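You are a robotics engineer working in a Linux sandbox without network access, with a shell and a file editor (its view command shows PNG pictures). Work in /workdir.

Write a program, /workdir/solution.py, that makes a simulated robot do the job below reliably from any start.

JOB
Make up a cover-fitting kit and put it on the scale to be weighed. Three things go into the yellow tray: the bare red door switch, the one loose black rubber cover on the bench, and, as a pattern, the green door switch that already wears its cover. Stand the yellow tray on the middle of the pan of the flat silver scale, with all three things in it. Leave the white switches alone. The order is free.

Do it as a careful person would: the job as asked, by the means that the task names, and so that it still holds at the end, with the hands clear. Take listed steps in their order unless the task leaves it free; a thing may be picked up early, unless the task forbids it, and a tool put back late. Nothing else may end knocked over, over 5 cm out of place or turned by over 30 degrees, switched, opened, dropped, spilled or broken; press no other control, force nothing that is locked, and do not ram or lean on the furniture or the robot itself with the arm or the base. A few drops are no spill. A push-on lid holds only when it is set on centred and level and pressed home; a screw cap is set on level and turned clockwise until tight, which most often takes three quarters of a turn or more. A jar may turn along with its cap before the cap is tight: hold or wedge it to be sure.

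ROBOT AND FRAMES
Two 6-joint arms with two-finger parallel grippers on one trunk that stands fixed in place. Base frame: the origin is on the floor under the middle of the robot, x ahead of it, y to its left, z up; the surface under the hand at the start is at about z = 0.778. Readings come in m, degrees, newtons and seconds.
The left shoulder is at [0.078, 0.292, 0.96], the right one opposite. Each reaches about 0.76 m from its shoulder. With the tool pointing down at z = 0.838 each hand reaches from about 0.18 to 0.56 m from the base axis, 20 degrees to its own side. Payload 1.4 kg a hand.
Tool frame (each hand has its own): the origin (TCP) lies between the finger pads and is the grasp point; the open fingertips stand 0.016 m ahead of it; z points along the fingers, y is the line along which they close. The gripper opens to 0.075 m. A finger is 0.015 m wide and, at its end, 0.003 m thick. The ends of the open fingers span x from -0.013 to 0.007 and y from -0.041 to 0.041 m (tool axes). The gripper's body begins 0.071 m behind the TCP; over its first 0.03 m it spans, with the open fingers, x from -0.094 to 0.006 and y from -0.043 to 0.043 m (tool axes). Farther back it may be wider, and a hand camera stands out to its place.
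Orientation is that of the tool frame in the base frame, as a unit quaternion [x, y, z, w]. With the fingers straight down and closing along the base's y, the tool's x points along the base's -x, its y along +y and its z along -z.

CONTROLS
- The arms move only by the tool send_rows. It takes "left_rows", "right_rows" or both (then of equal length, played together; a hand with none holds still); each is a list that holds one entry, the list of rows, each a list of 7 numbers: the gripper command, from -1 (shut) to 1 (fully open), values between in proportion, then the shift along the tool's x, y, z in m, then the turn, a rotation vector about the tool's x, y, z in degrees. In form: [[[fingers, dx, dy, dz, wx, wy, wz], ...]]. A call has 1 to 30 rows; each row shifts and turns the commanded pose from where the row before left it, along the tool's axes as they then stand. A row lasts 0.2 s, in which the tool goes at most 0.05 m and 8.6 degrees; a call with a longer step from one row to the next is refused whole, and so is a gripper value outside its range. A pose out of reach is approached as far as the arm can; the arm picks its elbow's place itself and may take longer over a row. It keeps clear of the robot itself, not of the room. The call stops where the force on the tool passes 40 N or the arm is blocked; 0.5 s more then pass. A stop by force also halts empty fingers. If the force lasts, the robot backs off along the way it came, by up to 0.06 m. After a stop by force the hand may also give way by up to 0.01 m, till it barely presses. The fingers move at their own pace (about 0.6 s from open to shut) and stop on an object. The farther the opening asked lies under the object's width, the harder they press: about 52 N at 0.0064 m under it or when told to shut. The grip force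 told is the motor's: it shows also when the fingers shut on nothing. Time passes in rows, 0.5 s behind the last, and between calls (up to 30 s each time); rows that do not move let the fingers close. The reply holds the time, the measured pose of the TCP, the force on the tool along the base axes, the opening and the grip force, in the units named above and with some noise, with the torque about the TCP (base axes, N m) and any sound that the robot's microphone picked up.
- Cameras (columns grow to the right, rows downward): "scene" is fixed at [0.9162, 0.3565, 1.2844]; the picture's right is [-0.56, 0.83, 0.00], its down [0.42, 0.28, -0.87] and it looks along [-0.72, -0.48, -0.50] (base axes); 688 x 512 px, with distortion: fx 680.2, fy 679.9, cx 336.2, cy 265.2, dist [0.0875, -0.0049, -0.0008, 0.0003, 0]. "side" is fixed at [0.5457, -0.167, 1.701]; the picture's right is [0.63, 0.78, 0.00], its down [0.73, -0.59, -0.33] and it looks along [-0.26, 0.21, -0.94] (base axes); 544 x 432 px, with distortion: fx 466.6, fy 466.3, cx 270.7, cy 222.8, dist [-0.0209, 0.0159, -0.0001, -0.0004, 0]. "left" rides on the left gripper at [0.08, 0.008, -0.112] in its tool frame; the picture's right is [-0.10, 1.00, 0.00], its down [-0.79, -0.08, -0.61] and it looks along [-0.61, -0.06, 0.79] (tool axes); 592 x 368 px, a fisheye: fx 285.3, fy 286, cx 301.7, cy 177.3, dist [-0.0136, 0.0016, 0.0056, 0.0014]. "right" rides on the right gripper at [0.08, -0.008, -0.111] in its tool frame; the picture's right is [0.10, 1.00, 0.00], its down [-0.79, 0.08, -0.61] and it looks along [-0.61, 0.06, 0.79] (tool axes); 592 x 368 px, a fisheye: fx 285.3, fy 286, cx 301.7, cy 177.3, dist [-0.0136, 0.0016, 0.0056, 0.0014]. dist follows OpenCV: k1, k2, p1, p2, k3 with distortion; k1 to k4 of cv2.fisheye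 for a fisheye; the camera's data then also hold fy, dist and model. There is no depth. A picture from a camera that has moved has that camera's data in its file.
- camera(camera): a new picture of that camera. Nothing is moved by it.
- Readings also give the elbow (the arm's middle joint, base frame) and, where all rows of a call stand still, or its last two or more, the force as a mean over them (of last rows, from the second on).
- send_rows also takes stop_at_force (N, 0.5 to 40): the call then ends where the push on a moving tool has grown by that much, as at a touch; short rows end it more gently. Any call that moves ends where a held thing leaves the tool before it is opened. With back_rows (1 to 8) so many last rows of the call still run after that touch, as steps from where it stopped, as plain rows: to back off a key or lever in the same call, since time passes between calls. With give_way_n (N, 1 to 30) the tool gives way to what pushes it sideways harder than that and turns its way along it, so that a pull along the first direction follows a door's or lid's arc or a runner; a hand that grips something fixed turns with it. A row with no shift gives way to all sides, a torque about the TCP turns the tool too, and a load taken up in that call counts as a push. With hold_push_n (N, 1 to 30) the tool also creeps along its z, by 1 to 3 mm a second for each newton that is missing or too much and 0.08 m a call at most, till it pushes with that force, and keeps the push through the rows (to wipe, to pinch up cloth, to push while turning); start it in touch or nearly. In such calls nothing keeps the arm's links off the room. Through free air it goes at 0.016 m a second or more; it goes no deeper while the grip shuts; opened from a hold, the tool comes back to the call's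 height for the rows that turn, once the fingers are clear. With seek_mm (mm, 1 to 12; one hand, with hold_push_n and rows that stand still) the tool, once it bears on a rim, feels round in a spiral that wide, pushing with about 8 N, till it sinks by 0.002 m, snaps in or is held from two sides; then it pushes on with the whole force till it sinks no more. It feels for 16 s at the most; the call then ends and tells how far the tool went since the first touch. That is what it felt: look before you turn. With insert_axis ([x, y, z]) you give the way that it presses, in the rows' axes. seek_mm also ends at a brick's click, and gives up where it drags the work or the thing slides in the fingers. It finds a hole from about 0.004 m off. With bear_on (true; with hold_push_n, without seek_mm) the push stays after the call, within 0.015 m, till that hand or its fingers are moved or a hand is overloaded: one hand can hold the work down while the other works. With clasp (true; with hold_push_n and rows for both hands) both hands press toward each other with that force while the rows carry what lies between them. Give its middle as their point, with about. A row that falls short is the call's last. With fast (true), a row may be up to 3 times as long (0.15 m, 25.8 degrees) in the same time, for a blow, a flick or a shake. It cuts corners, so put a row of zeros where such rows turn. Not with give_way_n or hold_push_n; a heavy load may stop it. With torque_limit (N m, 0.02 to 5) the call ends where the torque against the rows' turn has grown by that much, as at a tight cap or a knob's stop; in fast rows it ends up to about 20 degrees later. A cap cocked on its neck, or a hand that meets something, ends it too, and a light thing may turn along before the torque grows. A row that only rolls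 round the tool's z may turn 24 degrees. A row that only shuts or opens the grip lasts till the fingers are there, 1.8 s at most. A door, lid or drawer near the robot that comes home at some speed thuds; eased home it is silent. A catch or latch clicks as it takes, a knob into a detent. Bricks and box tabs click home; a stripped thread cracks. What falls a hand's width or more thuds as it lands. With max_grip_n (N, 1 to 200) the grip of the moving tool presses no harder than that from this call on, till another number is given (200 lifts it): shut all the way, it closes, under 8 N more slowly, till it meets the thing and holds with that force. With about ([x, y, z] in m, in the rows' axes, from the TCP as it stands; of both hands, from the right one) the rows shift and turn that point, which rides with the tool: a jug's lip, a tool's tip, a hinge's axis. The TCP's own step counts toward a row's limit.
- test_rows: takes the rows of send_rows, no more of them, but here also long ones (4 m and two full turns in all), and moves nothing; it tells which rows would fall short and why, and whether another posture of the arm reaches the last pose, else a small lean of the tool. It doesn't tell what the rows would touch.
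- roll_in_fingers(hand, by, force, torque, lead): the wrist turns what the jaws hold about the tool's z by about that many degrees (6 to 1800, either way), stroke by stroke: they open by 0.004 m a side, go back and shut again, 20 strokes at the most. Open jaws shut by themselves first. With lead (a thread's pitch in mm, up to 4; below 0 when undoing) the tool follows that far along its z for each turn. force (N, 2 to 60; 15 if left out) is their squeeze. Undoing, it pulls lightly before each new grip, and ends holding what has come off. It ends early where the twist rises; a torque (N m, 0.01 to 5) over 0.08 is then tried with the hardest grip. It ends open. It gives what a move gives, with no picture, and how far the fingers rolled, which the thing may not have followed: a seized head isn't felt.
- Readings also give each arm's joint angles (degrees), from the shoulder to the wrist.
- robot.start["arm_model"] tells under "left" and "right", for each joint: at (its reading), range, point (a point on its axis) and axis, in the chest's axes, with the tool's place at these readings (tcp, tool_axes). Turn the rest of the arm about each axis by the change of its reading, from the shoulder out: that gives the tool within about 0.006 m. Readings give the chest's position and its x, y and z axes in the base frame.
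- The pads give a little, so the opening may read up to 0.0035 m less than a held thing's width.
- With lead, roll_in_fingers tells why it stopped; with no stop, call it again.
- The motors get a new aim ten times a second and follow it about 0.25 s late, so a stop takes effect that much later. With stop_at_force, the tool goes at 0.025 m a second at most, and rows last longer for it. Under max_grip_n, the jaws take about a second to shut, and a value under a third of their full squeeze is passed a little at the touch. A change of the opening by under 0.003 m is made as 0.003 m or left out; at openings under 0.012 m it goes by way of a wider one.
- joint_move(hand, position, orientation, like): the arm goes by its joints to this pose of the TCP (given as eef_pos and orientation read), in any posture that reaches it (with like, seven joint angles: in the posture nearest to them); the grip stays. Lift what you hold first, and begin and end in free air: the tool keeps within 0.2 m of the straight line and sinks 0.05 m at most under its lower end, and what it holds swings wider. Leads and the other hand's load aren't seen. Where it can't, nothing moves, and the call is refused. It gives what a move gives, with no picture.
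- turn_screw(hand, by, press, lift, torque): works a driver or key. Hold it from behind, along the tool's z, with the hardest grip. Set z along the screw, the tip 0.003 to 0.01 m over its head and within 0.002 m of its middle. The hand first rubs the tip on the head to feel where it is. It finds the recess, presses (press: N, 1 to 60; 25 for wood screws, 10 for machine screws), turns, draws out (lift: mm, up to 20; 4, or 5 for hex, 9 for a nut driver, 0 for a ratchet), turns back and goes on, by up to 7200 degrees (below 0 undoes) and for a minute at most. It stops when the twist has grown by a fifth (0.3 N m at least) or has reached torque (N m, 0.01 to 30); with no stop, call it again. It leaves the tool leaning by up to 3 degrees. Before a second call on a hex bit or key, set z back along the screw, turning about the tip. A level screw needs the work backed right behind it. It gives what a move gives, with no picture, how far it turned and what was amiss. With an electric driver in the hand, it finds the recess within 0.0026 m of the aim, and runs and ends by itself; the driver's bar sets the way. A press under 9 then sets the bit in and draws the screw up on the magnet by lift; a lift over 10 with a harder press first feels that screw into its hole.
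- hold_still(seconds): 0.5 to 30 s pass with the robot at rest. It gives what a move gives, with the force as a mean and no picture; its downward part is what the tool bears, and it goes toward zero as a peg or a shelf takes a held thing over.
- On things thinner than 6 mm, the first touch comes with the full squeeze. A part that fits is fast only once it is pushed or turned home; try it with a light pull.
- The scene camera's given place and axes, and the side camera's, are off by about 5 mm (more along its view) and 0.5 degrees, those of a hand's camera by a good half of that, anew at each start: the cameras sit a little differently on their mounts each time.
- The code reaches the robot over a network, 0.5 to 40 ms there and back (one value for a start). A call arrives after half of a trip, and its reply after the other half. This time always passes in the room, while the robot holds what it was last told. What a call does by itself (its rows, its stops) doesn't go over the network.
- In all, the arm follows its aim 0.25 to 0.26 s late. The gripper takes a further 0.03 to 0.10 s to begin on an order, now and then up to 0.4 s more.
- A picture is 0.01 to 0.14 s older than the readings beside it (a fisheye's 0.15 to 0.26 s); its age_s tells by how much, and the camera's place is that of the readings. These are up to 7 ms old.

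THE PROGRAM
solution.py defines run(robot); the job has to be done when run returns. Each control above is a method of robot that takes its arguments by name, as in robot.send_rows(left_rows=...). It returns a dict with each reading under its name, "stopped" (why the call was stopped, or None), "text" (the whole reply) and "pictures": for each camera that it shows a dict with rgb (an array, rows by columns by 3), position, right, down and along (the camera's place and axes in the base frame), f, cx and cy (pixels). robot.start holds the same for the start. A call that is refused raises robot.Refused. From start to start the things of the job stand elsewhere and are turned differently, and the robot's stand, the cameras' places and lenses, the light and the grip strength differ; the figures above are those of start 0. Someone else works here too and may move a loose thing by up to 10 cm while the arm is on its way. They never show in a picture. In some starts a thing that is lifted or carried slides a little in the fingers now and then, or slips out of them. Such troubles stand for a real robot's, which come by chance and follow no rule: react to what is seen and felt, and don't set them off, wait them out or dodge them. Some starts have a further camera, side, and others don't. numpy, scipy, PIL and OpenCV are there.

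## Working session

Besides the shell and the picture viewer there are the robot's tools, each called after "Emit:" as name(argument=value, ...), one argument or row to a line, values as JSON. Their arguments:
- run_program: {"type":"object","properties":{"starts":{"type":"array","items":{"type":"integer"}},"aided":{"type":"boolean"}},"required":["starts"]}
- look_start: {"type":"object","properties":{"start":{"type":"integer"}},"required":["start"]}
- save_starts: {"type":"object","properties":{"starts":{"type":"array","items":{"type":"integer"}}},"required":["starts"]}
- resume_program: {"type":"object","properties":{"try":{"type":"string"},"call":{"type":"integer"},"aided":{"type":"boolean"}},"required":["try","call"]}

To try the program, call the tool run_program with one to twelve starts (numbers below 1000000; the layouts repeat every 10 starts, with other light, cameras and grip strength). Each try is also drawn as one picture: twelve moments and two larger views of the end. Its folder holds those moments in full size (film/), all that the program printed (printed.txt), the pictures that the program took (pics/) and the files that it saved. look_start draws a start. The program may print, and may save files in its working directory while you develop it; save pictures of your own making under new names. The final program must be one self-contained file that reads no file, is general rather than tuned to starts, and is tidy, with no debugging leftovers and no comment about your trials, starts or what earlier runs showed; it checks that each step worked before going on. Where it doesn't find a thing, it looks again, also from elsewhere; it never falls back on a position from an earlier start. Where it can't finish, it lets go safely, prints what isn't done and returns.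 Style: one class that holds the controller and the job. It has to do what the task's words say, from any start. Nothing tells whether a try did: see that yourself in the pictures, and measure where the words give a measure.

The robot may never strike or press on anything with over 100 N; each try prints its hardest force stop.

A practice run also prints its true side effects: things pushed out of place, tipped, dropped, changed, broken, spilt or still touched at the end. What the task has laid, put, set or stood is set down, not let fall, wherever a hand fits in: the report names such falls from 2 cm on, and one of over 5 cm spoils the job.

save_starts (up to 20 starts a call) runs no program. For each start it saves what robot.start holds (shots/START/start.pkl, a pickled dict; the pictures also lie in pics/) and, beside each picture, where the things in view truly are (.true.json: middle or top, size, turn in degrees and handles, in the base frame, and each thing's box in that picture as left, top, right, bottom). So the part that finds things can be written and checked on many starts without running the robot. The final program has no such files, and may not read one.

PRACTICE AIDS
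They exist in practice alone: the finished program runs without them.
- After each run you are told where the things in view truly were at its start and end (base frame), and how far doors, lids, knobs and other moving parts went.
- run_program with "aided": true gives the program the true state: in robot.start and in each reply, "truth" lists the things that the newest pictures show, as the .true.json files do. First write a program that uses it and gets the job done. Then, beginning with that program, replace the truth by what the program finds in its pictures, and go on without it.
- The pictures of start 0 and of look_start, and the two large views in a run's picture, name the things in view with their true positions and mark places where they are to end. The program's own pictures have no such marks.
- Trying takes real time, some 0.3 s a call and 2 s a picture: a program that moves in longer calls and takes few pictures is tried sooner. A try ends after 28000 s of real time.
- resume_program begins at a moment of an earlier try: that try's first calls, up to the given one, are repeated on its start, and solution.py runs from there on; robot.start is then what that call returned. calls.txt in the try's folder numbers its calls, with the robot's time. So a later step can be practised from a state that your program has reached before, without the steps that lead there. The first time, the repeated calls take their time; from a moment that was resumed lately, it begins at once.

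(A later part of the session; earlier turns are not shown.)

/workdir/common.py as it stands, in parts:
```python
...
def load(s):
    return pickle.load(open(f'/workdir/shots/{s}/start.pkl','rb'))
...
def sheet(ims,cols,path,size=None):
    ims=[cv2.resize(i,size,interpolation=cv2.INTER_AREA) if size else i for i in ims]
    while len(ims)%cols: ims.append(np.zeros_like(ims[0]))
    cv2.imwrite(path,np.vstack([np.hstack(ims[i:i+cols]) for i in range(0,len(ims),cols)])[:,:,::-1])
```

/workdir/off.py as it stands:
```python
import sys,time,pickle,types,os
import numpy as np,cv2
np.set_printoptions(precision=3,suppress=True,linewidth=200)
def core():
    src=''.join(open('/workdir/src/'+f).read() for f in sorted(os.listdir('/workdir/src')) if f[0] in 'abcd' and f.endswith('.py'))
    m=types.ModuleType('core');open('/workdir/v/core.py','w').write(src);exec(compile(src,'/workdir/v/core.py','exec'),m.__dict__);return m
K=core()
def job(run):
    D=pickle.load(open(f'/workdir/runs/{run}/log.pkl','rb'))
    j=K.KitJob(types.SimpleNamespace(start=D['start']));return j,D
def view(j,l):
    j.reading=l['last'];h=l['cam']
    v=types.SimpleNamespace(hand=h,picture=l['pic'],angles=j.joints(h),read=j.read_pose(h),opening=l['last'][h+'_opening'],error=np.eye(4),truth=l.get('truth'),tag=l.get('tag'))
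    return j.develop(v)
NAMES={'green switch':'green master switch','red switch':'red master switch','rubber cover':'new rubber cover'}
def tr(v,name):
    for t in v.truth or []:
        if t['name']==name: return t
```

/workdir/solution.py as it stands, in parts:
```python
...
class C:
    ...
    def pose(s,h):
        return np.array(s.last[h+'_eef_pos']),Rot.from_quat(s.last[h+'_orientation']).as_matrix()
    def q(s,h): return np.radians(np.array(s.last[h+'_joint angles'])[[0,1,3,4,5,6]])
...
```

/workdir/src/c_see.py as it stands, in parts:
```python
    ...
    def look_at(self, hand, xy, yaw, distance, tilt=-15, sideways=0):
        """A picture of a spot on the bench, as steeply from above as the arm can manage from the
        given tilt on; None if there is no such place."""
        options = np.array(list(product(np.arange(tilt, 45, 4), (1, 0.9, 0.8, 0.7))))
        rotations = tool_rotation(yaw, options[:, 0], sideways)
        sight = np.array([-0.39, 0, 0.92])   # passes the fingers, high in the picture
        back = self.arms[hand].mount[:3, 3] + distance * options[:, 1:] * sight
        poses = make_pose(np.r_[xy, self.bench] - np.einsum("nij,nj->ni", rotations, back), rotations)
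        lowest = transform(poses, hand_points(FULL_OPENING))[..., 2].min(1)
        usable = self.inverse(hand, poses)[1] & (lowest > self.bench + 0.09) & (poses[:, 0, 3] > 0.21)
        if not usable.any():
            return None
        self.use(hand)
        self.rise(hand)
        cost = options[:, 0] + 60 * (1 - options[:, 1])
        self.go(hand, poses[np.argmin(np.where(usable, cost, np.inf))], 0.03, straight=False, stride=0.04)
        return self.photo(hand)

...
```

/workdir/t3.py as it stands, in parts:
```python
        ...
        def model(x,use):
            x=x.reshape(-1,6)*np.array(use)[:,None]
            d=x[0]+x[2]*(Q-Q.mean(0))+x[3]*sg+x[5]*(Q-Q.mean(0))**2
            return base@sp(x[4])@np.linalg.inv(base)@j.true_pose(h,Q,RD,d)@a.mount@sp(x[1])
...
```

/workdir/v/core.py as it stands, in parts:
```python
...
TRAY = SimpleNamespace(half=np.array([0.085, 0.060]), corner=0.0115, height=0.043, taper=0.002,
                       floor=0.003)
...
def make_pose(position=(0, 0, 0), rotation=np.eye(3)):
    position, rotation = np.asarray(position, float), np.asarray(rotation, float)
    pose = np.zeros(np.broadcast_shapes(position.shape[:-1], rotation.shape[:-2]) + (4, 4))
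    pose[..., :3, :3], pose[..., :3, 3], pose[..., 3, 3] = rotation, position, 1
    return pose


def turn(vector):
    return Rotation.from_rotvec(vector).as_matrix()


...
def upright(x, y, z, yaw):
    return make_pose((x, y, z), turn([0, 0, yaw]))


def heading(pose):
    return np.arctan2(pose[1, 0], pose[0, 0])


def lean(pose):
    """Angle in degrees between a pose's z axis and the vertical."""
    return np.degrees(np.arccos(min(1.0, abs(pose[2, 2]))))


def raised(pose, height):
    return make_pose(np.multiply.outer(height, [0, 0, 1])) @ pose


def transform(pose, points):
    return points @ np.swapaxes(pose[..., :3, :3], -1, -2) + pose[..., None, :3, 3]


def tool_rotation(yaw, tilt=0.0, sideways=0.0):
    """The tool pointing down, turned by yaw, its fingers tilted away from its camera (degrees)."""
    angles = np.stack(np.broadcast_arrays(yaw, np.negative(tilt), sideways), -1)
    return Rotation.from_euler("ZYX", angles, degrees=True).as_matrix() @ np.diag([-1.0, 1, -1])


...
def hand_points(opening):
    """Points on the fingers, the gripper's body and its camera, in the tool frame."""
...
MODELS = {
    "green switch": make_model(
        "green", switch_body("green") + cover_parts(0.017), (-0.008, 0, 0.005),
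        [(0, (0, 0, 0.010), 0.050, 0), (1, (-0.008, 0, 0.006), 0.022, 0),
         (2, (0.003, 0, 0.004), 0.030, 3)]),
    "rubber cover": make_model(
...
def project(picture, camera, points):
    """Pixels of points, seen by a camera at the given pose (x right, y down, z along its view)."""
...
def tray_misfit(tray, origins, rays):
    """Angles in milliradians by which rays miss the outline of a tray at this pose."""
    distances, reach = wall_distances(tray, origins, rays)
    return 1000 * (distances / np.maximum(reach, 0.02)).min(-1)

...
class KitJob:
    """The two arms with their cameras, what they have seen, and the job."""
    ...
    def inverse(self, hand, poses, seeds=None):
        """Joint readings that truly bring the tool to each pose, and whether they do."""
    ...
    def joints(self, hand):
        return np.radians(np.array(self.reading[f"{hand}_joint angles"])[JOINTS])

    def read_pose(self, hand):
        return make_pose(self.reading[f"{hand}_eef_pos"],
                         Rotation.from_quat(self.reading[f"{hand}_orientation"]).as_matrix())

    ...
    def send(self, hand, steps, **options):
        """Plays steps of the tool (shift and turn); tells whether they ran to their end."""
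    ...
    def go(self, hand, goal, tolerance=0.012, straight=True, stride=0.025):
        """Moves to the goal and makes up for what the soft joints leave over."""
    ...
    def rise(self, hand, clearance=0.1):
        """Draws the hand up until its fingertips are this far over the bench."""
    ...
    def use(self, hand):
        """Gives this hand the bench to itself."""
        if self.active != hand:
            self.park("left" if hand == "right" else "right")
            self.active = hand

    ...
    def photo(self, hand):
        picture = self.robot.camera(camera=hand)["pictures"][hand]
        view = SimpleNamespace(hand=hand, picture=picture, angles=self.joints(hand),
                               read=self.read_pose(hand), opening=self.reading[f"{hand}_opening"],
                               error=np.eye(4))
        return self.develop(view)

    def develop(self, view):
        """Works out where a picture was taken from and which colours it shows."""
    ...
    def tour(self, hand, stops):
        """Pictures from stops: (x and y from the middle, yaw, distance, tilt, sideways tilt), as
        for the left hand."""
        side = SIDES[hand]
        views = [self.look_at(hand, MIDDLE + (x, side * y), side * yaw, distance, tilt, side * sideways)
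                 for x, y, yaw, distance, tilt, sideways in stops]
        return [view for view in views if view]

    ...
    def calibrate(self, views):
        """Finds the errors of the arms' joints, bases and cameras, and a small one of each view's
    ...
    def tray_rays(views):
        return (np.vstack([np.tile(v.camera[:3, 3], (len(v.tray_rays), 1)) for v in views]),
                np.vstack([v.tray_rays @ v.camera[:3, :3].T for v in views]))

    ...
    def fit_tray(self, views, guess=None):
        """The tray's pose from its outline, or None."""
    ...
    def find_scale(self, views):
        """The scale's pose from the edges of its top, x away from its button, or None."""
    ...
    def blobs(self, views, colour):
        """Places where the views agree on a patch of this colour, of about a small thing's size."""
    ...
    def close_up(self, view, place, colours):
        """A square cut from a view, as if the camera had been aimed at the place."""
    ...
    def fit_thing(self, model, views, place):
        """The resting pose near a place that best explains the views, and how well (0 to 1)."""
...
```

View /workdir/v/a.png

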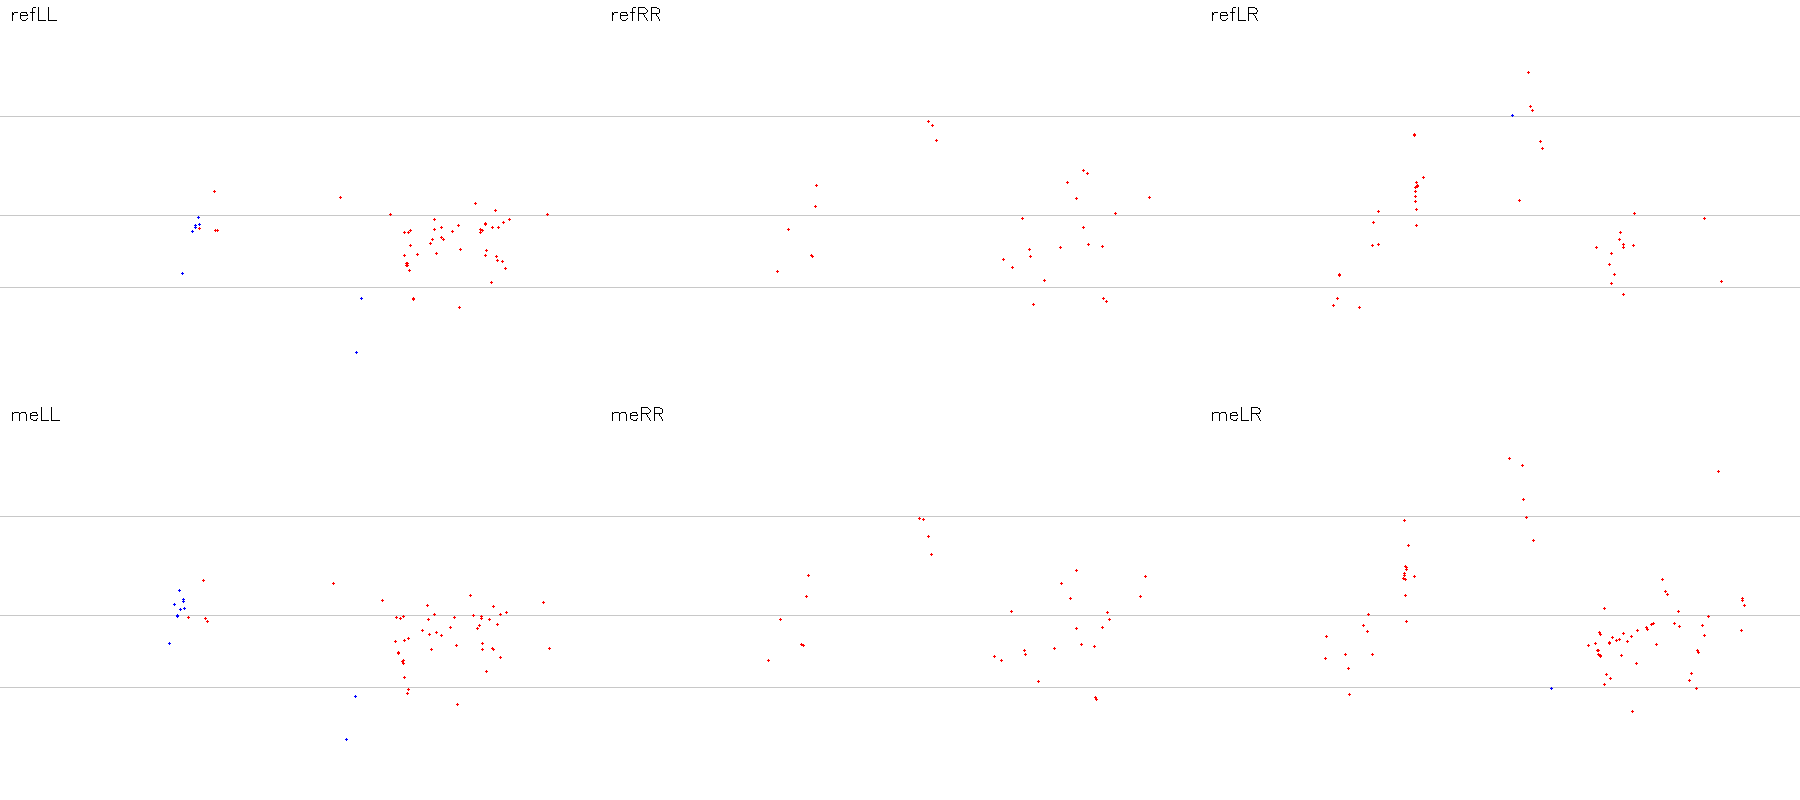

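```bash
cd /workdir; export OMP_NUM_THREADS=1; cat > t5.py <<'E'
from off import *
from common import sheet
def outline(z):
    a=np.linspace(0,2*np.pi,200);T=K.TRAY
    p=np.sign(np.c_[np.cos(a),np.sin(a)])*(T.half-T.corner)+(T.corner-T.taper*(1-z/T.height))*np.c_[np.cos(a),np.sin(a)]
    p=np.vstack([np.linspace(p[i],p[i+1],8) for i in range(199)])
    return np.c_[p,np.full(len(p),z)]
def ov(v,cam,tray,Z=2):
    im=cv2.resize(v.picture['rgb'],None,fx=Z,fy=Z,interpolation=cv2.INTER_CUBIC)
    for z in(0,K.TRAY.height):
        px=K.project(v.picture,cam,K.transform(tray,outline(z)))
        cv2.polylines(im,[np.int32(((px+.5)*Z-.5)*16)],True,(255,0,0),1,cv2.LINE_AA,4)
    if len(v.tray_rays):
      for p in K.project(v.picture,np.eye(4),v.tray_rays):cv2.circle(im,tuple(np.int32(((p+.5)*Z-.5)*16)),20,(0,0,255),-1,cv2.LINE_AA,4)
    return im
if __name__=='__main__':
  s,o=map(int,sys.argv[1:3])
  j,D=job(f'003_start{s}')
  L=[l for l in D['log'] if l['cam'] in K.SIDES]
  I=list(range(o,o+8))+list(range(26+o,34+o))
  V=[view(j,L[i]) for i in I]
  j.calibrate(V)
  PS=pickle.load(open(f'v/fit{s}left.pkl','rb'))[2]+pickle.load(open(f'v/fit{s}right.pkl','rb'))[2]
  ref=np.array([K.make_pose(PS[i][1],PS[i][0]) for i in I])
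  T=j.fit_tray(V);print(T[:3,3],K.lean(T),np.degrees(K.heading(T)),tr(V[0],'yellow rework tray'))
  t=tr(V[0],'yellow rework tray');TT=K.upright(*t['centre'][:2],t['centre'][2]-.0225,np.radians(t['yaw']))
  for v,c in zip(V,ref):
    a=np.abs(K.tray_misfit(T,v.camera[:3,3],v.tray_rays@v.camera[:3,:3].T));b=np.abs(K.tray_misfit(TT,c[:3,3],v.tray_rays@c[:3,:3].T))
    f=j.fit_tray([v],T)
    print(len(a),np.median(a).round(1),np.median(b).round(1),(v.camera[:3,3]-c[:3,3])*1e3,v.error[:3,3]*1e3,None if f is None else (f[:3,3],K.lean(f).round(1)))
  sheet([ov(v,v.camera,T) for v in V[:4]],2,'v/a.png',(888,552))
E
python t5.py 2 16
```

```text
[0.467 0.085 0.779] 0.31943856176242713 89.08810647975962 {'name': 'yellow rework tray', 'centre': [0.476, 0.086, 0.8], 'size': [0.17, 0.12, 0.045], 'yaw': -90.0, 'tilt': 0, 'foot_top_z': [0.778, 0.823]}
83 1.4 12.2 [-10.862   2.343   8.01 ] [ 0.559 -0.976  0.394] (array([0.468, 0.083, 0.777]), np.float64(2.4))
125 3.6 7.2 [-10.202   0.514  11.254] [-0.883  0.899  0.138] (array([0.466, 0.085, 0.782]), np.float64(3.8))
100 5.3 11.0 [-13.288  -2.94   12.427] [-1.145  1.546 -1.893] (array([0.465, 0.084, 0.781]), np.float64(0.5))
95 6.8 8.5 [-9.723  4.116  8.861] [ 0.302 -0.102 -0.417] (array([0.464, 0.086, 0.784]), np.float64(3.2))
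73 1.5 9.9 [-11.813   2.129   7.525] [ 0.117 -1.002  0.85 ] (array([0.468, 0.084, 0.778]), np.float64(1.1))
90 3.4 4.8 [-8.591  1.589  9.922] [ 0.269  0.395 -0.12 ] (array([0.465, 0.085, 0.782]), np.float64(0.7))
75 2.1 9.5 [-13.565   0.255   9.73 ] [-0.998 -0.472  0.003] (array([0.465, 0.085, 0.781]), np.float64(1.4))
94 1.9 8.0 [-7.48   4.484  6.538] [-0.217 -1.044 -0.9  ] (array([0.468, 0.084, 0.778]), np.float64(1.0))
85 3.6 2.9 [-7.081 -0.227  2.521] [-0.092 -0.769 -0.569] (array([0.468, 0.085, 0.777]), np.float64(1.0))
118 5.8 4.2 [-9.921 -0.406  0.849] [ 0.45  -0.076 -1.529] (array([0.468, 0.086, 0.776]), np.float64(0.9))
87 1.5 1.7 [-7.234  0.858  3.872] [0.435 0.529 1.074] (array([0.467, 0.085, 0.778]), np.float64(0.2))
65 0.8 2.7 [-7.896 -2.123  2.982] [-0.407  0.893 -1.361] (array([0.467, 0.084, 0.779]), np.float64(0.3))
90 5.5 3.0 [-7.138  1.494  2.106] [0.291 0.083 0.372] (array([0.468, 0.086, 0.776]), np.float64(1.0))
90 3.5 2.7 [-6.242  0.082  0.744] [-1.297  1.37  -0.931] (array([0.47 , 0.088, 0.775]), np.float64(0.2))
99 12.9 4.5 [-7.39   0.592 -5.674] [ 1.562 -4.295  2.129] (array([0.478, 0.091, 0.766]), np.float64(4.6))
70 1.0 2.1 [-8.783 -2.306  1.383] [-0.197  1.236 -0.646] (array([0.467, 0.084, 0.779]), np.float64(0.4))
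```

View /workdir/v/a.png

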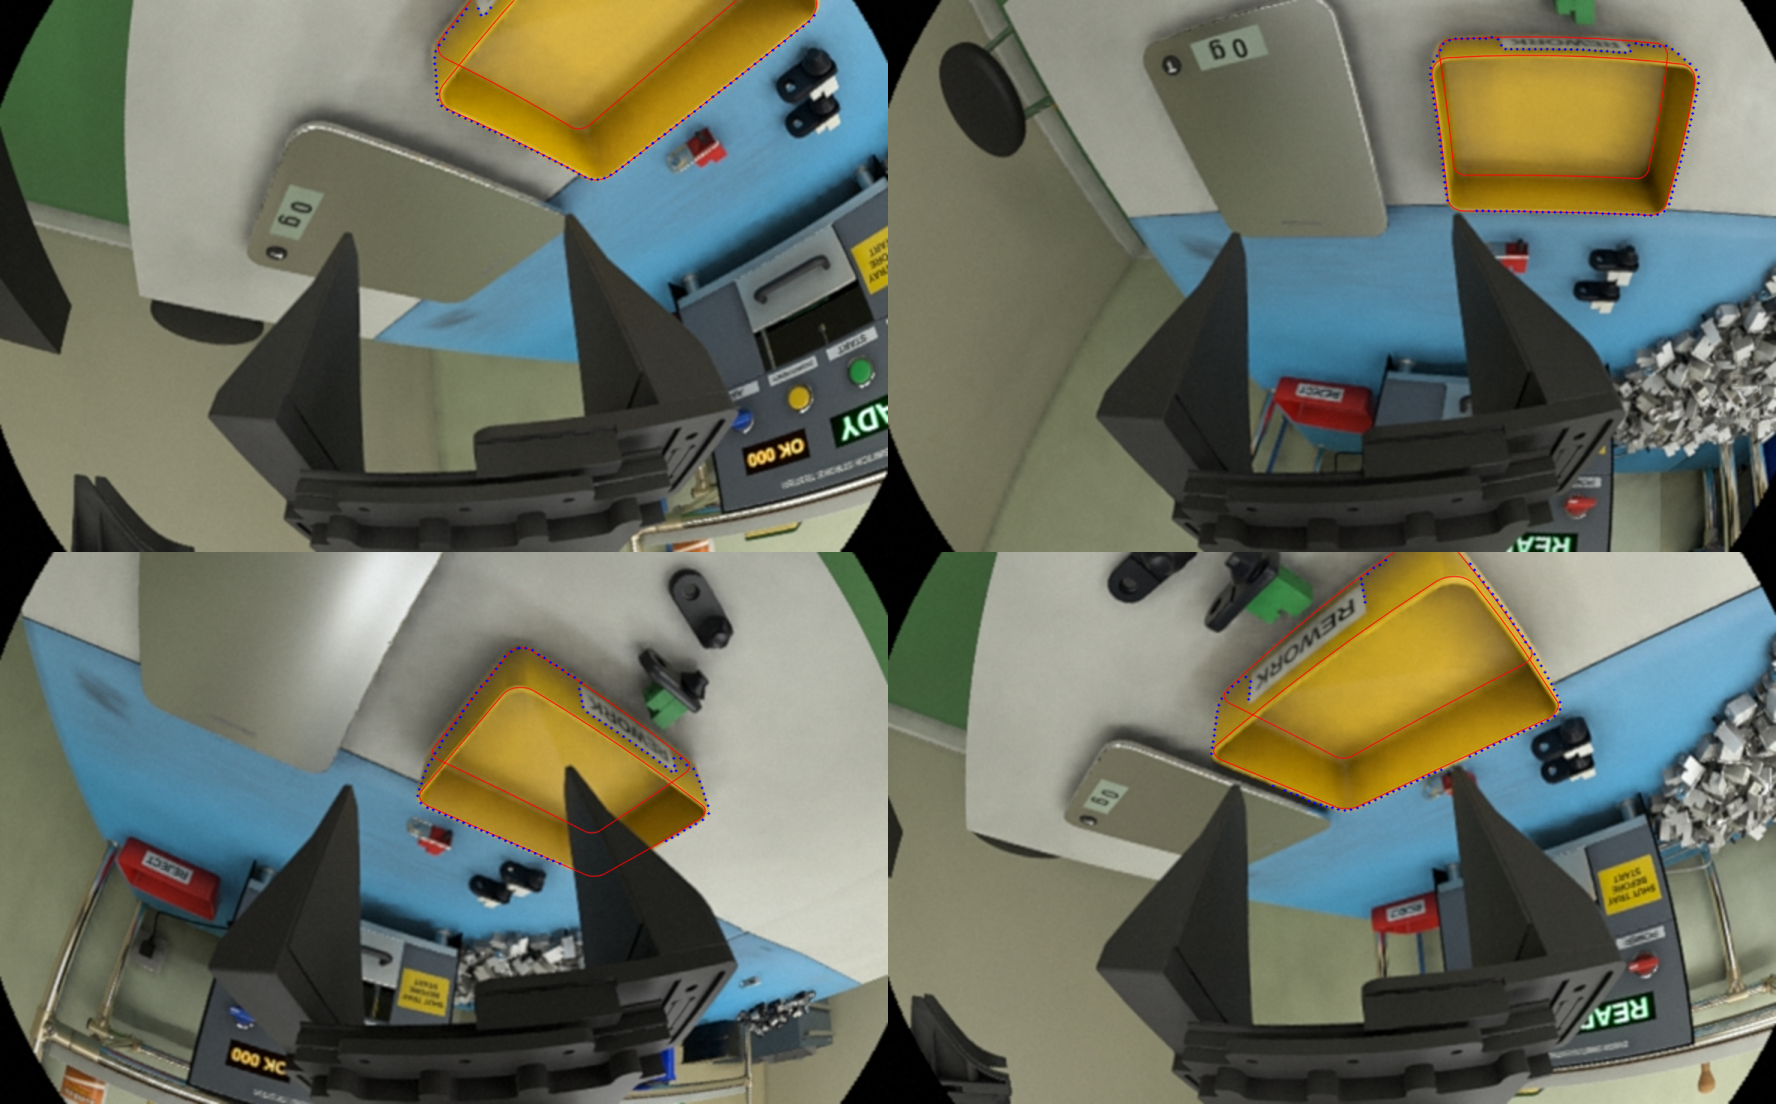

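```bash
cd /workdir; export OMP_NUM_THREADS=1; cat > dev_tail.py <<'E'


# ---- development harness
import pickle, time, traceback
class Recorder:
    def __init__(s, robot):
        s.robot, s.start, s.Refused, s.log = robot, robot.start, robot.Refused, []
    def __getattr__(s, name):
        def call(**kw):
            r = getattr(s.robot, name)(**kw)
            s.log.append((name, kw, r))
            return r
        return call
_notes = open("notes.txt", "w")
def note(*a):
    print(f"[{len(REC.log)}]", *a, file=_notes, flush=True)
def run(robot):
    global REC
    np.set_printoptions(precision=3, suppress=True, linewidth=200)
    REC = Recorder(robot)
    try:
        main(REC)
    except Exception:
        note(traceback.format_exc()); print(traceback.format_exc()[-600:])
    finally:
        pickle.dump(dict(start=robot.start, log=REC.log), open("log.pkl", "wb"))
E
cat > exp1.py <<'E'

STOPS = [(0.0, 0.05, -20, 0.36, -15, 0), (-0.1, 0.05, 30, 0.28, -15, 15), (0.05, 0.08, 20, 0.24, 15, -15),
         (0.08, 0.0, -30, 0.30, 20, 15), (0.0, -0.08, -60, 0.32, 0, -15), (-0.1, -0.05, -70, 0.25, -10, 10),
         (-0.02, -0.05, -10, 0.22, 5, 20), (0.0, 0.05, -50, 0.2, -5, -20)]
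def main(robot):
    j = KitJob(robot)
    V = j.tour("left", STOPS) + j.tour("right", STOPS)
    note(len(V), j.calibrate(V), j.dbg[1:])
    for h, sg in (("right", -1), ("left", 1)):
        j.use(h)
        for x, y, yaw, tilt, mode in ((0.3, 0.32, 0, 0, 0), (0.3, 0.32, 0, 0, 1), (0.45, 0.3, 0, 15, 0), (0.45, 0.3, 0, 15, 1)):
            P = make_pose((x, sg * y, j.bench + 0.016), tool_rotation(yaw, tilt))
            low = lambda: 1000 * (transform(j.pose(h), hand_points(0.075))[:, 2].min() - j.bench)
            j.go(h, raised(P, 0.085), 0.003, straight=False)
            j.go(h, raised(P, 0.02), 0.002)
            note(h, x, y, mode, "above", round(low(), 1), (j.pose(h) - P)[:3, 3] * 1e3, j.reading[h + "_ft_force"])
            down = j.pose(h)[:3, :3].T @ [0, 0, -1]
            if mode == 0:
                for k in range(11):
                    j.send(h, [np.r_[down * 0.003, 0, 0, 0], np.zeros(6), np.zeros(6)])
                    note("   ", k, round(low(), 1), (j.pose(h) - P)[:2, 3] * 1e3, j.reading[h + "_ft_force"], j.reading["stopped"])
                    if j.reading[h + "_ft_force"][2] > 22: break
            else:
                j.send(h, [np.r_[down * 0.003, 0, 0, 0]] * 12, stop_at_force=5)
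                note("   stop", round(low(), 1), (j.pose(h) - P)[:2, 3] * 1e3, j.reading[h + "_ft_force"], j.reading["stopped"])
            j.photo(h)
            j.rise(h)
E
cat > build.py <<'E'
import sys,os
src=''.join(open('/workdir/src/'+f).read() for f in sorted(os.listdir('/workdir/src')) if f[0] in 'abcd' and f.endswith('.py'))
for f in sys.argv[1:]: src+=open(f).read()
open('/workdir/solution.py','w').write(src)
E
cat > mock.py <<'E'
from off import *
from scipy.spatial.transform import Rotation as Rot
class Mock:
    class Refused(Exception): pass
    def __init__(s,start):
        s.start=start;s.j=K.KitJob(types.SimpleNamespace(start=start));s.r=dict(start);s.n=0;s.low=9
    def send_rows(s,**kw):
        h='left' if 'left_rows' in kw else 'right';s.j.reading=s.r=dict(s.r);P=s.j.read_pose(h);q=s.j.joints(h)[None]
        for r in kw[h+'_rows'][0]:
            assert np.linalg.norm(r[1:4])<=.05 and np.linalg.norm(r[4:])<=8.6,r
            P=P@K.make_pose(r[1:4],K.turn(np.radians(r[4:])));q,ok=s.j.inverse(h,P,q);s.n+=1
            s.low=min(s.low,K.transform(P,K.hand_points(.075))[:,2].min())
        s.r[h+'_eef_pos']=P[:3,3];s.r[h+'_orientation']=Rot.from_matrix(P[:3,:3]).as_quat();s.r[h+'_joint angles']=np.insert(np.degrees(q[0]),2,0);s.r['stopped']=None
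        s.r[h+'_opening']=(r[0]+1)/2*.075
        return s.r
    def camera(s,camera): return s.start
if __name__=='__main__':
    exec(open('exp1.py').read())
    m=Mock(pickle.load(open('shots/8/start.pkl','rb')));j=K.KitJob(m)
    for h in K.SIDES:
        for v in j.tour(h,STOPS): print(h,v.read[:3,3],np.degrees(v.angles).round(0),m.n,round(m.low,3))
E
python mock.py; python build.py exp1.py dev_tail.py
```

```text
left [0.363 0.068 0.992] [36. 31. 62. 83. 91. 16.] 34 0.871
left [ 0.418 -0.001  0.913] [ 46.  41.  65.  59. 110.  16.] 34 0.871
left [0.427 0.019 0.938] [ 33.  50.  43.  80.  69. -28.] 34 0.871
left [ 0.308 -0.048  0.894] [ 60.  48.  57.  75. 100. -11.] 34 0.871
right [ 0.363 -0.069  0.992] [36. 31. 62. 83. 91. 16.] 81 0.871
right [0.418 0.    0.913] [ 45.  41.  65.  59. 110.  15.] 81 0.871
right [ 0.428 -0.019  0.938] [ 33.  50.  42.  80.  69. -28.] 81 0.871
right [0.308 0.048 0.894] [ 60.  48.  57.  75. 100. -11.] 81 0.871
```

```bash
cd /workdir; export OMP_NUM_THREADS=1; python - <<'E'
s=open('exp1.py').read()
a=s.index('STOPS');b=s.index('def main')
s=s[:a]+'''STOPS = [(0.0, 0.12, 10, 0.38, -15, 0), (-0.1, 0.08, 40, 0.28, -15, 15), (0.05, 0.08, 25, 0.28, 15, -15),
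         (0.08, 0.0, -30, 0.30, 20, 15), (0.0, -0.1, -60, 0.34, 0, -15), (-0.1, -0.08, -80, 0.27, -15, 10),
         (-0.02, -0.05, -10, 0.28, 5, 20), (0.0, 0.05, -50, 0.27, -10, -20)]
'''+s[b:]
open('exp1.py','w').write(s)
E
python mock.py; python build.py exp1.py dev_tail.py
```

```text
left [0.355 0.096 1.009] [32. 24. 67. 84. 93. 41.] 52 0.874
left [0.419 0.079 0.909] [28. 21. 96. 41. 93. 51.] 52 0.874
left [ 0.418 -0.001  0.913] [ 46.  41.  65.  59. 110.  16.] 52 0.874
left [0.419 0.022 0.945] [ 32.  42.  56.  72.  67. -28.] 52 0.874
left [ 0.305 -0.069  0.912] [ 62.  53.  45.  82. 100. -18.] 52 0.874
left [0.439 0.11  0.904] [ 21.  47.  57.  78.  68. -31.] 52 0.874
right [ 0.355 -0.096  1.01 ] [32. 24. 68. 84. 93. 41.] 113 0.874
right [ 0.419 -0.079  0.909] [28. 21. 97. 41. 93. 51.] 113 0.874
right [0.418 0.    0.913] [ 45.  41.  65.  59. 110.  15.] 113 0.874
right [ 0.42  -0.023  0.945] [ 32.  42.  56.  72.  67. -29.] 113 0.874
right [0.305 0.068 0.913] [ 62.  53.  45.  82. 100. -18.] 113 0.874
right [ 0.439 -0.111  0.904] [ 21.  47.  57.  78.  68. -31.] 113 0.874
```

```bash
cd /workdir; export OMP_NUM_THREADS=1; sed -i 's/(1, 0.9, 0.8, 0.7))))/(0.7, 0.8, 0.9, 1, 1.1, 1.2))))/; s/60 \* (1 - options\[:, 1\])/60 * np.abs(1 - options[:, 1])/' src/c_see.py; python mock.py; python build.py exp1.py dev_tail.py
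```

```text
left [0.355 0.096 1.009] [32. 24. 67. 84. 93. 41.] 72 0.868
left [0.419 0.079 0.909] [28. 21. 96. 41. 93. 51.] 72 0.868
left [ 0.418 -0.001  0.913] [ 46.  41.  65.  59. 110.  16.] 72 0.868
left [0.419 0.022 0.945] [ 32.  42.  56.  72.  67. -28.] 72 0.868
left [ 0.305 -0.069  0.912] [ 62.  53.  45.  82. 100. -18.] 72 0.868
left [ 0.299 -0.097  0.897] [ 67.  56.  43.  83. 125.  63.] 72 0.868
left [0.439 0.11  0.904] [ 21.  47.  57.  78.  68. -31.] 72 0.868
right [ 0.355 -0.096  1.01 ] [32. 24. 68. 84. 93. 41.] 153 0.868
right [ 0.419 -0.079  0.909] [28. 21. 97. 41. 93. 51.] 153 0.868
right [0.418 0.    0.913] [ 45.  41.  65.  59. 110.  15.] 153 0.868
right [ 0.42  -0.023  0.945] [ 32.  42.  56.  72.  67. -29.] 153 0.868
right [0.305 0.068 0.913] [ 62.  53.  45.  82. 100. -18.] 153 0.868
right [0.298 0.097 0.898] [ 67.  56.  44.  83. 125.  63.] 153 0.868
right [ 0.439 -0.111  0.904] [ 21.  47.  57.  78.  68. -31.] 153 0.868
```

Emit:
run_program(
  starts=[8],
  aided=true,
)

```text
start 8: the program ran to its end; ended at 155 s after 124 calls; force stops 0; side effects: none; picture: runs/004_start8/film.png
truly, at the start (base frame, m): red master switch middle [0.572, 0.046, 0.788], turned -90.0 degrees; yellow rework tray middle [0.44, 0.06, 0.8], turned -90.0 degrees; new rubber cover middle [0.281, 0.106, 0.786], turned 62.0 degrees; green master switch middle [0.341, 0.086, 0.789], turned -90.0 degrees; parts scale pan top [0.448, -0.14, 0.796], turned -90.0 degrees; cover's boot middle [0.275, 0.094, 0.796], slid to 0.0 (shut 0.0, open 0.004); rubber cover middle [0.324, 0.086, 0.789], turned -90.0 degrees; parts scale tare button middle [0.344, -0.195, 0.797], slid to -0.0 (shut 0.0, open 0.002); parts scale middle [0.43, -0.14, 0.787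], turned -90.0 degrees; rubber cover middle [0.564, 0.151, 0.791], turned -90.0 degrees; switch plunger middle [0.552, 0.06, 0.789], slid to 0.0 (shut 0.0, open 0.001); covered door switch middle [0.581, 0.151, 0.791], turned -90.0 degrees; rubber cover middle [0.609, 0.143, 0.791], turned -90.0 degrees; covered door switch middle [0.626, 0.143, 0.791], turned -90.0 degrees; bare door switch middle [0.599, 0.358, 0.788], turned -33.0 degrees; bare door switch middle [0.555, 0.431, 0.798], turned -52.0 degrees
truly, at the end (base frame, m): red master switch middle [0.572, 0.046, 0.788], turned -90.0 degrees; yellow rework tray middle [0.44, 0.06, 0.8], turned -90.0 degrees; new rubber cover middle [0.281, 0.106, 0.786], turned 62.0 degrees; green master switch middle [0.341, 0.086, 0.789], turned -90.0 degrees; parts scale pan top [0.448, -0.14, 0.796], turned -90.0 degrees; bare door switch middle [0.599, 0.358, 0.788], turned -33.0 degrees; rubber cover middle [0.564, 0.151, 0.791], turned -90.0 degrees; covered door switch middle [0.581, 0.151, 0.791], turned -90.0 degrees; bare door switch middle [0.555, 0.431, 0.798], turned -52.0 degrees; switch plunger middle [0.535, 0.437, 0.786], slid to 0.0001 (shut 0.0, open 0.008); bare door switch middle [0.598, 0.399, 0.805], turned -63.0 degrees; switch plunger middle [0.599, 0.417, 0.81], slid to 0.0 (shut 0.0, open 0.008); switch plunger middle [0.634, 0.38, 0.808], slid to -0.0 (shut 0.0, open 0.008); bare door switch middle [0.627, 0.4, 0.821], turned 91.0 degrees; switch plunger middle [0.585, 0.426, 0.789], slid to 0.0 (shut 0.0, open 0.008); bare door switch middle [0.606, 0.403, 0.788], turned 91.0 degrees
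truly, parts that move: cover's boot slides from 0 (shut) to 4 (open) mm: 0 at the start, 0 to 0 on the way, 0 at the end; parts scale tare button slides from 0 (shut) to 2 (open) mm: -0 at the start, -0 to -0 on the way, -0 at the end; switch plunger slides from 0 (shut) to 1 (open) mm: 0 at the start, 0 to 0 on the way, 0 at the end; tester's power switch turns from 0 (shut) to 90 (open) degrees: 90 at the start, 90 to 90 on the way, 90 at the end; start button slides from 0 (shut) to 4 (open) mm: -0 at the start, -0 to -0 on the way, -0 at the end; switch plunger slides from 0 (shut) to 8 (open) mm: 0.1 at the start, 0 to 0.1 on the way, 0 at the end; tester's air valve turns from 0 (shut) to 90 (open) degrees: 90 at the start, 90 to 90 on the way, 90 at the end
```

```bash
cd /workdir; cat runs/004_start8/notes.txt | cut -c1-150
```

```text
[30] 14 True [array([[-0.022, -0.999,  0.031,  0.429],
       [ 1.   , -0.022,  0.006,  0.069],
       [-0.005,  0.031,  0.999,  0.775],
       [ 0.   ,  0.   ,  0.   ,  1.   ]]), [0, 1, 2, 3, 4, 5, 6, 7, 8, 9, 10, 11, 12, 13], np.float64(0.5476613380698638)]
[34] right 0.3 0.32 0 above 18.3 [-1.194 -0.139 18.497] [-1.5, -0.7, 1.6]
[35]     0 14.6 [-2.186  0.026] [-1.7, 0.4, 1.3] None
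[36]     1 12.6 [-1.177 -0.153] [1.4, 0.2, 1.9] None
[37]     2 10.0 [-1.45  -0.271] [0.2, 0.6, 1.4] None
[38]     3 6.4 [-1.368  0.056] [0.5, 0.1, 1.9] None
[39]     4 3.8 [-1.343 -0.05 ] [0.4, -0.3, 0.7] None
[40]     5 0.3 [-1.448 -0.152] [0.7, -0.5, 1.5] None
[41]     6 -0.3 [-1.346 -0.149] [0.2, 0.2, 5.5] None
[42]     7 -0.4 [-1.555  0.074] [-1.0, -1.0, 6.3] None
[43]     8 -0.4 [-1.538  0.053] [-0.7, -0.5, 9.0] None
[44]     9 -0.6 [-1.533  0.17 ] [-1.2, -0.2, 14.0] None
[45]     10 -0.6 [-1.555 -0.037] [-3.4, -1.4, 15.2] None
[50] right 0.3 0.32 1 above 19.0 [-1.183  0.599 19.034] [-0.8, 0.0, 0.8]
[51]    stop 0.1 [-1.356  0.791] [1.7, 0.0, 0.4] stopped in row 9 (right hand): the force on the tool changed by as much as was asked; the commanded p
[57] right 0.45 0.3 0 above 17.0 [-0.287 -0.073 18.092] [1.0, 0.0, 1.6]
[58]     0 15.6 [-0.378  0.006] [-0.2, -0.5, 1.9] None
[59]     1 12.4 [0.251 0.13 ] [0.2, 0.0, 1.9] None
[60]     2 8.5 [-1.074  0.321] [-0.4, 0.2, 0.9] None
[61]     3 5.6 [-1.358  0.903] [-0.1, -0.7, 2.3] None
[62]     4 2.9 [-1.867  0.999] [1.3, -0.8, 1.2] None
[63]     5 0.1 [-1.65   0.887] [1.1, 0.4, 1.9] None
[64]     6 -0.0 [-1.664  0.906] [-0.7, 0.4, 3.5] None
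[65]     7 -0.2 [-1.682  0.812] [-1.0, -0.9, 6.0] None
[66]     8 -0.5 [-1.665  0.612] [-0.2, 0.7, 7.5] None
[67]     9 -0.7 [-1.559  0.498] [-0.3, -0.5, 10.6] None
[68]     10 -0.8 [-1.555  0.498] [-0.4, -0.4, 10.9] None
[73] right 0.45 0.3 1 above 18.8 [-1.073  0.588 19.861] [-0.6, 0.3, 1.3]
[74]    stop 1.0 [-3.082  0.563] [-1.9, 0.2, 1.3] stopped in row 10 (right hand): the force on the tool changed by as much as was asked; the commanded
[80] left 0.3 0.32 0 above 20.1 [ 1.771 -0.337 20.15 ] [-0.8, -0.5, 0.8]
[81]     0 17.1 [ 1.227 -0.714] [-0.3, 0.5, 0.9] None
[82]     1 14.1 [ 1.465 -0.603] [-0.4, -0.9, 1.8] None
[83]     2 11.3 [ 1.926 -0.367] [-1.6, -0.3, 2.0] None
[84]     3 7.5 [ 2.487 -0.724] [-0.3, 1.0, 1.7] None
[85]     4 3.7 [ 2.769 -0.257] [0.0, 0.1, 2.4] None
[86]     5 1.3 [ 2.585 -0.605] [-1.4, 0.0, 3.5] None
[87]     6 1.0 [ 2.575 -0.154] [0.3, 1.4, 4.9] None
[88]     7 0.4 [ 2.634 -0.307] [-1.0, -1.3, 6.4] None
[89]     8 -0.0 [ 2.638 -0.306] [-2.0, -0.7, 9.3] None
[90]     9 -0.5 [2.618 0.054] [-1.9, 0.0, 12.0] None
[91]     10 -1.1 [2.588 0.653] [-4.7, -1.4, 14.4] None
[96] left 0.3 0.32 1 above 19.8 [ 0.254  0.104 19.868] [-1.0, -0.8, 3.0]
[97]    stop 1.6 [-0.039 -0.076] [0.3, -0.6, 0.2] stopped in row 9 (left hand): the force on the tool changed by as much as was asked; the commanded p
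[103] left 0.45 0.3 0 above 17.1 [-0.047 -0.443 18.103] [-0.1, 0.4, 1.9]
[104]     0 14.2 [ 0.172 -0.432] [-0.5, 0.3, 1.8] None
[105]     1 12.0 [ 0.259 -0.517] [-0.5, 0.2, 1.6] None
[106]     2 8.0 [-0.05  -0.315] [-0.6, -0.7, 1.4] None
[107]     3 4.3 [-0.039 -0.1  ] [-1.7, -0.1, 1.1] None
[108]     4 2.8 [ 1.434 -0.519] [-0.1, 0.3, 1.5] None
[109]     5 0.2 [ 1.367 -0.212] [0.3, -0.1, 3.1] None
[110]     6 -0.5 [ 1.687 -0.386] [0.8, -0.2, 3.8] None
[111]     7 -0.9 [ 1.646 -0.399] [-0.9, 0.2, 5.5] None
[112]     8 -1.3 [1.445 0.05 ] [-2.8, -0.1, 5.7] None
[113]     9 -1.6 [1.414 0.044] [-3.8, -0.3, 7.6] None
[114]     10 -1.9 [1.616 0.162] [-2.4, 0.5, 8.8] None
[121] left 0.45 0.3 1 above 17.3 [-0.592 -0.273 18.339] [-3.7, 1.3, 0.6]
[122]    stop 0.2 [ 6.9   -0.005] [-0.3, -0.3, 0.6] stopped in row 9 (left hand): the force on the tool changed by as much as was asked; the commanded
```

```bash
cd /workdir; export OMP_NUM_THREADS=1; cat >> off.py <<'E'
def load(run):
    """job and all views of a recorded run (uncalibrated)"""
    import glob
    D=pickle.load(open(sorted(glob.glob(f'/workdir/runs/{run}*/log.pkl'))[-1] if '_' not in run else f'/workdir/runs/{run}/log.pkl','rb'))
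    j=K.KitJob(types.SimpleNamespace(start=D['start']));V=[];last=D['start']
    for k,(n,kw,r) in enumerate(D['log']):
        if n=='camera':
            if kw['camera'] in K.SIDES:
                j.reading=last;h=kw['camera']
                V.append(types.SimpleNamespace(hand=h,picture=r['pictures'][h],angles=j.joints(h),read=j.read_pose(h),opening=last[h+'_opening'],error=np.eye(4),truth=r.get('truth'),call=k+1))
        else: last=r
    return j,V,D
def calib(run,n=None):
    j,V,D=load(run);f=f'/workdir/v/c_{run}.pkl'
    if os.path.exists(f):
        j.arms,j.bench,E=pickle.load(open(f,'rb'))
        for v,e in zip(V,E):v.error=e
    else:
        j.calibrate([j.develop(v) for v in V[:n]]);pickle.dump((j.arms,j.bench,[v.error for v in V[:n]]),open(f,'wb'))
    return j,[j.develop(v) for v in V],D
def crop(j,v,place,model=None,pose=None,size=200,pitch=.0004):
    o=v.camera[:3,3];d=np.linalg.norm(place-o);al=(place-o)/d;ri=np.cross(v.camera[:3,1],al);ri/=np.linalg.norm(ri);ax=np.array([ri,np.cross(al,ri),al])
    off=(np.indices((size,size))[::-1].transpose(1,2,0)-(size-1)/2)*pitch
    im=cv2.remap(v.picture['rgb'],K.project(v.picture,v.camera,place+off@ax[:2]).astype(np.float32),None,cv2.INTER_CUBIC)
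    if pose is not None:
        for c,p in model.parts:
            l=(K.transform(pose,p)-o)@ax.T;px=np.int32(16*(d/pitch*l[:,:2]/l[:,2:]+(size-1)/2))
            cv2.polylines(im,[cv2.convexHull(px)],True,{'black':(255,255,0),None:(255,0,255)}.get(c,(0,255,255)),1,cv2.LINE_AA,4)
    return im
def best_views(j,V,place,n):
    return sorted(V,key=lambda v:-j.close_up(v,place,()).worth)[:n]
E
cat > t6.py <<'E'
from off import *
from common import sheet
j,V,D=calib('004_start8',14);V=V[:14]
j.tray=j.fit_tray(V);j.scale=j.find_scale(V);print(j.tray[:3,3],j.scale[:3,3])
ims=[]
for n,m in K.MODELS.items():
    for pl in j.blobs(V,m.colour):
        p,q=j.fit_thing(m,V,pl)
        if p is None: continue
        print(n,pl,p[:3,3],np.degrees(K.heading(p)).round(0),K.lean(p).round(0),round(q,2))
        if q>.3 and abs(pl[1])<.3:
          for v in best_views(j,V,pl,4): ims+=[crop(j,v,pl),crop(j,v,pl,m,p)]
sheet(ims,8,'v/a.png')
E
python t6.py
```

```text
[0.435 0.071 0.779] [ 0.43  -0.129  0.778]
green switch [ 0.36  -0.402  0.786] [ 0.376 -0.394  0.801] -19.0 23.0 0.36
green switch [0.338 0.106 0.786] [0.332 0.094 0.788] -87.0 83.0 0.77
green switch [ 0.332 -0.414  0.786] [ 0.3   -0.403  0.801] -38.0 23.0 0.44
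rubber cover [0.742 0.33  0.786] [0.749 0.333 0.786] 43.0 23.0 0.56
rubber cover [0.678 0.396 0.786] [0.681 0.402 0.786] 49.0 23.0 0.4
rubber cover [0.628 0.414 0.786] [0.634 0.431 0.786] 60.0 23.0 0.6
rubber cover [0.614 0.164 0.786] [0.603 0.159 0.789] -90.0 81.0 0.77
rubber cover [0.616 0.174 0.786] [0.603 0.159 0.789] -90.0 81.0 0.77
rubber cover [0.61  0.154 0.786] [0.603 0.163 0.789] 92.0 81.0 0.75
rubber cover [0.564 0.172 0.786] [0.558 0.166 0.789] -90.0 81.0 0.82
rubber cover [0.32  0.098 0.786] [0.317 0.094 0.789] -89.0 81.0 0.75
rubber cover [0.274 0.108 0.786] [0.274 0.113 0.786] 65.0 0.0 0.85
rubber cover [0.18  0.038 0.786] [0.158 0.024 0.8  ] 168.0 63.0 0.58
red switch [0.578 0.074 0.786] [0.572 0.072 0.8  ] -5.0 88.0 0.43
red switch [0.558 0.068 0.786] [0.568 0.061 0.787] -89.0 88.0 0.52
```

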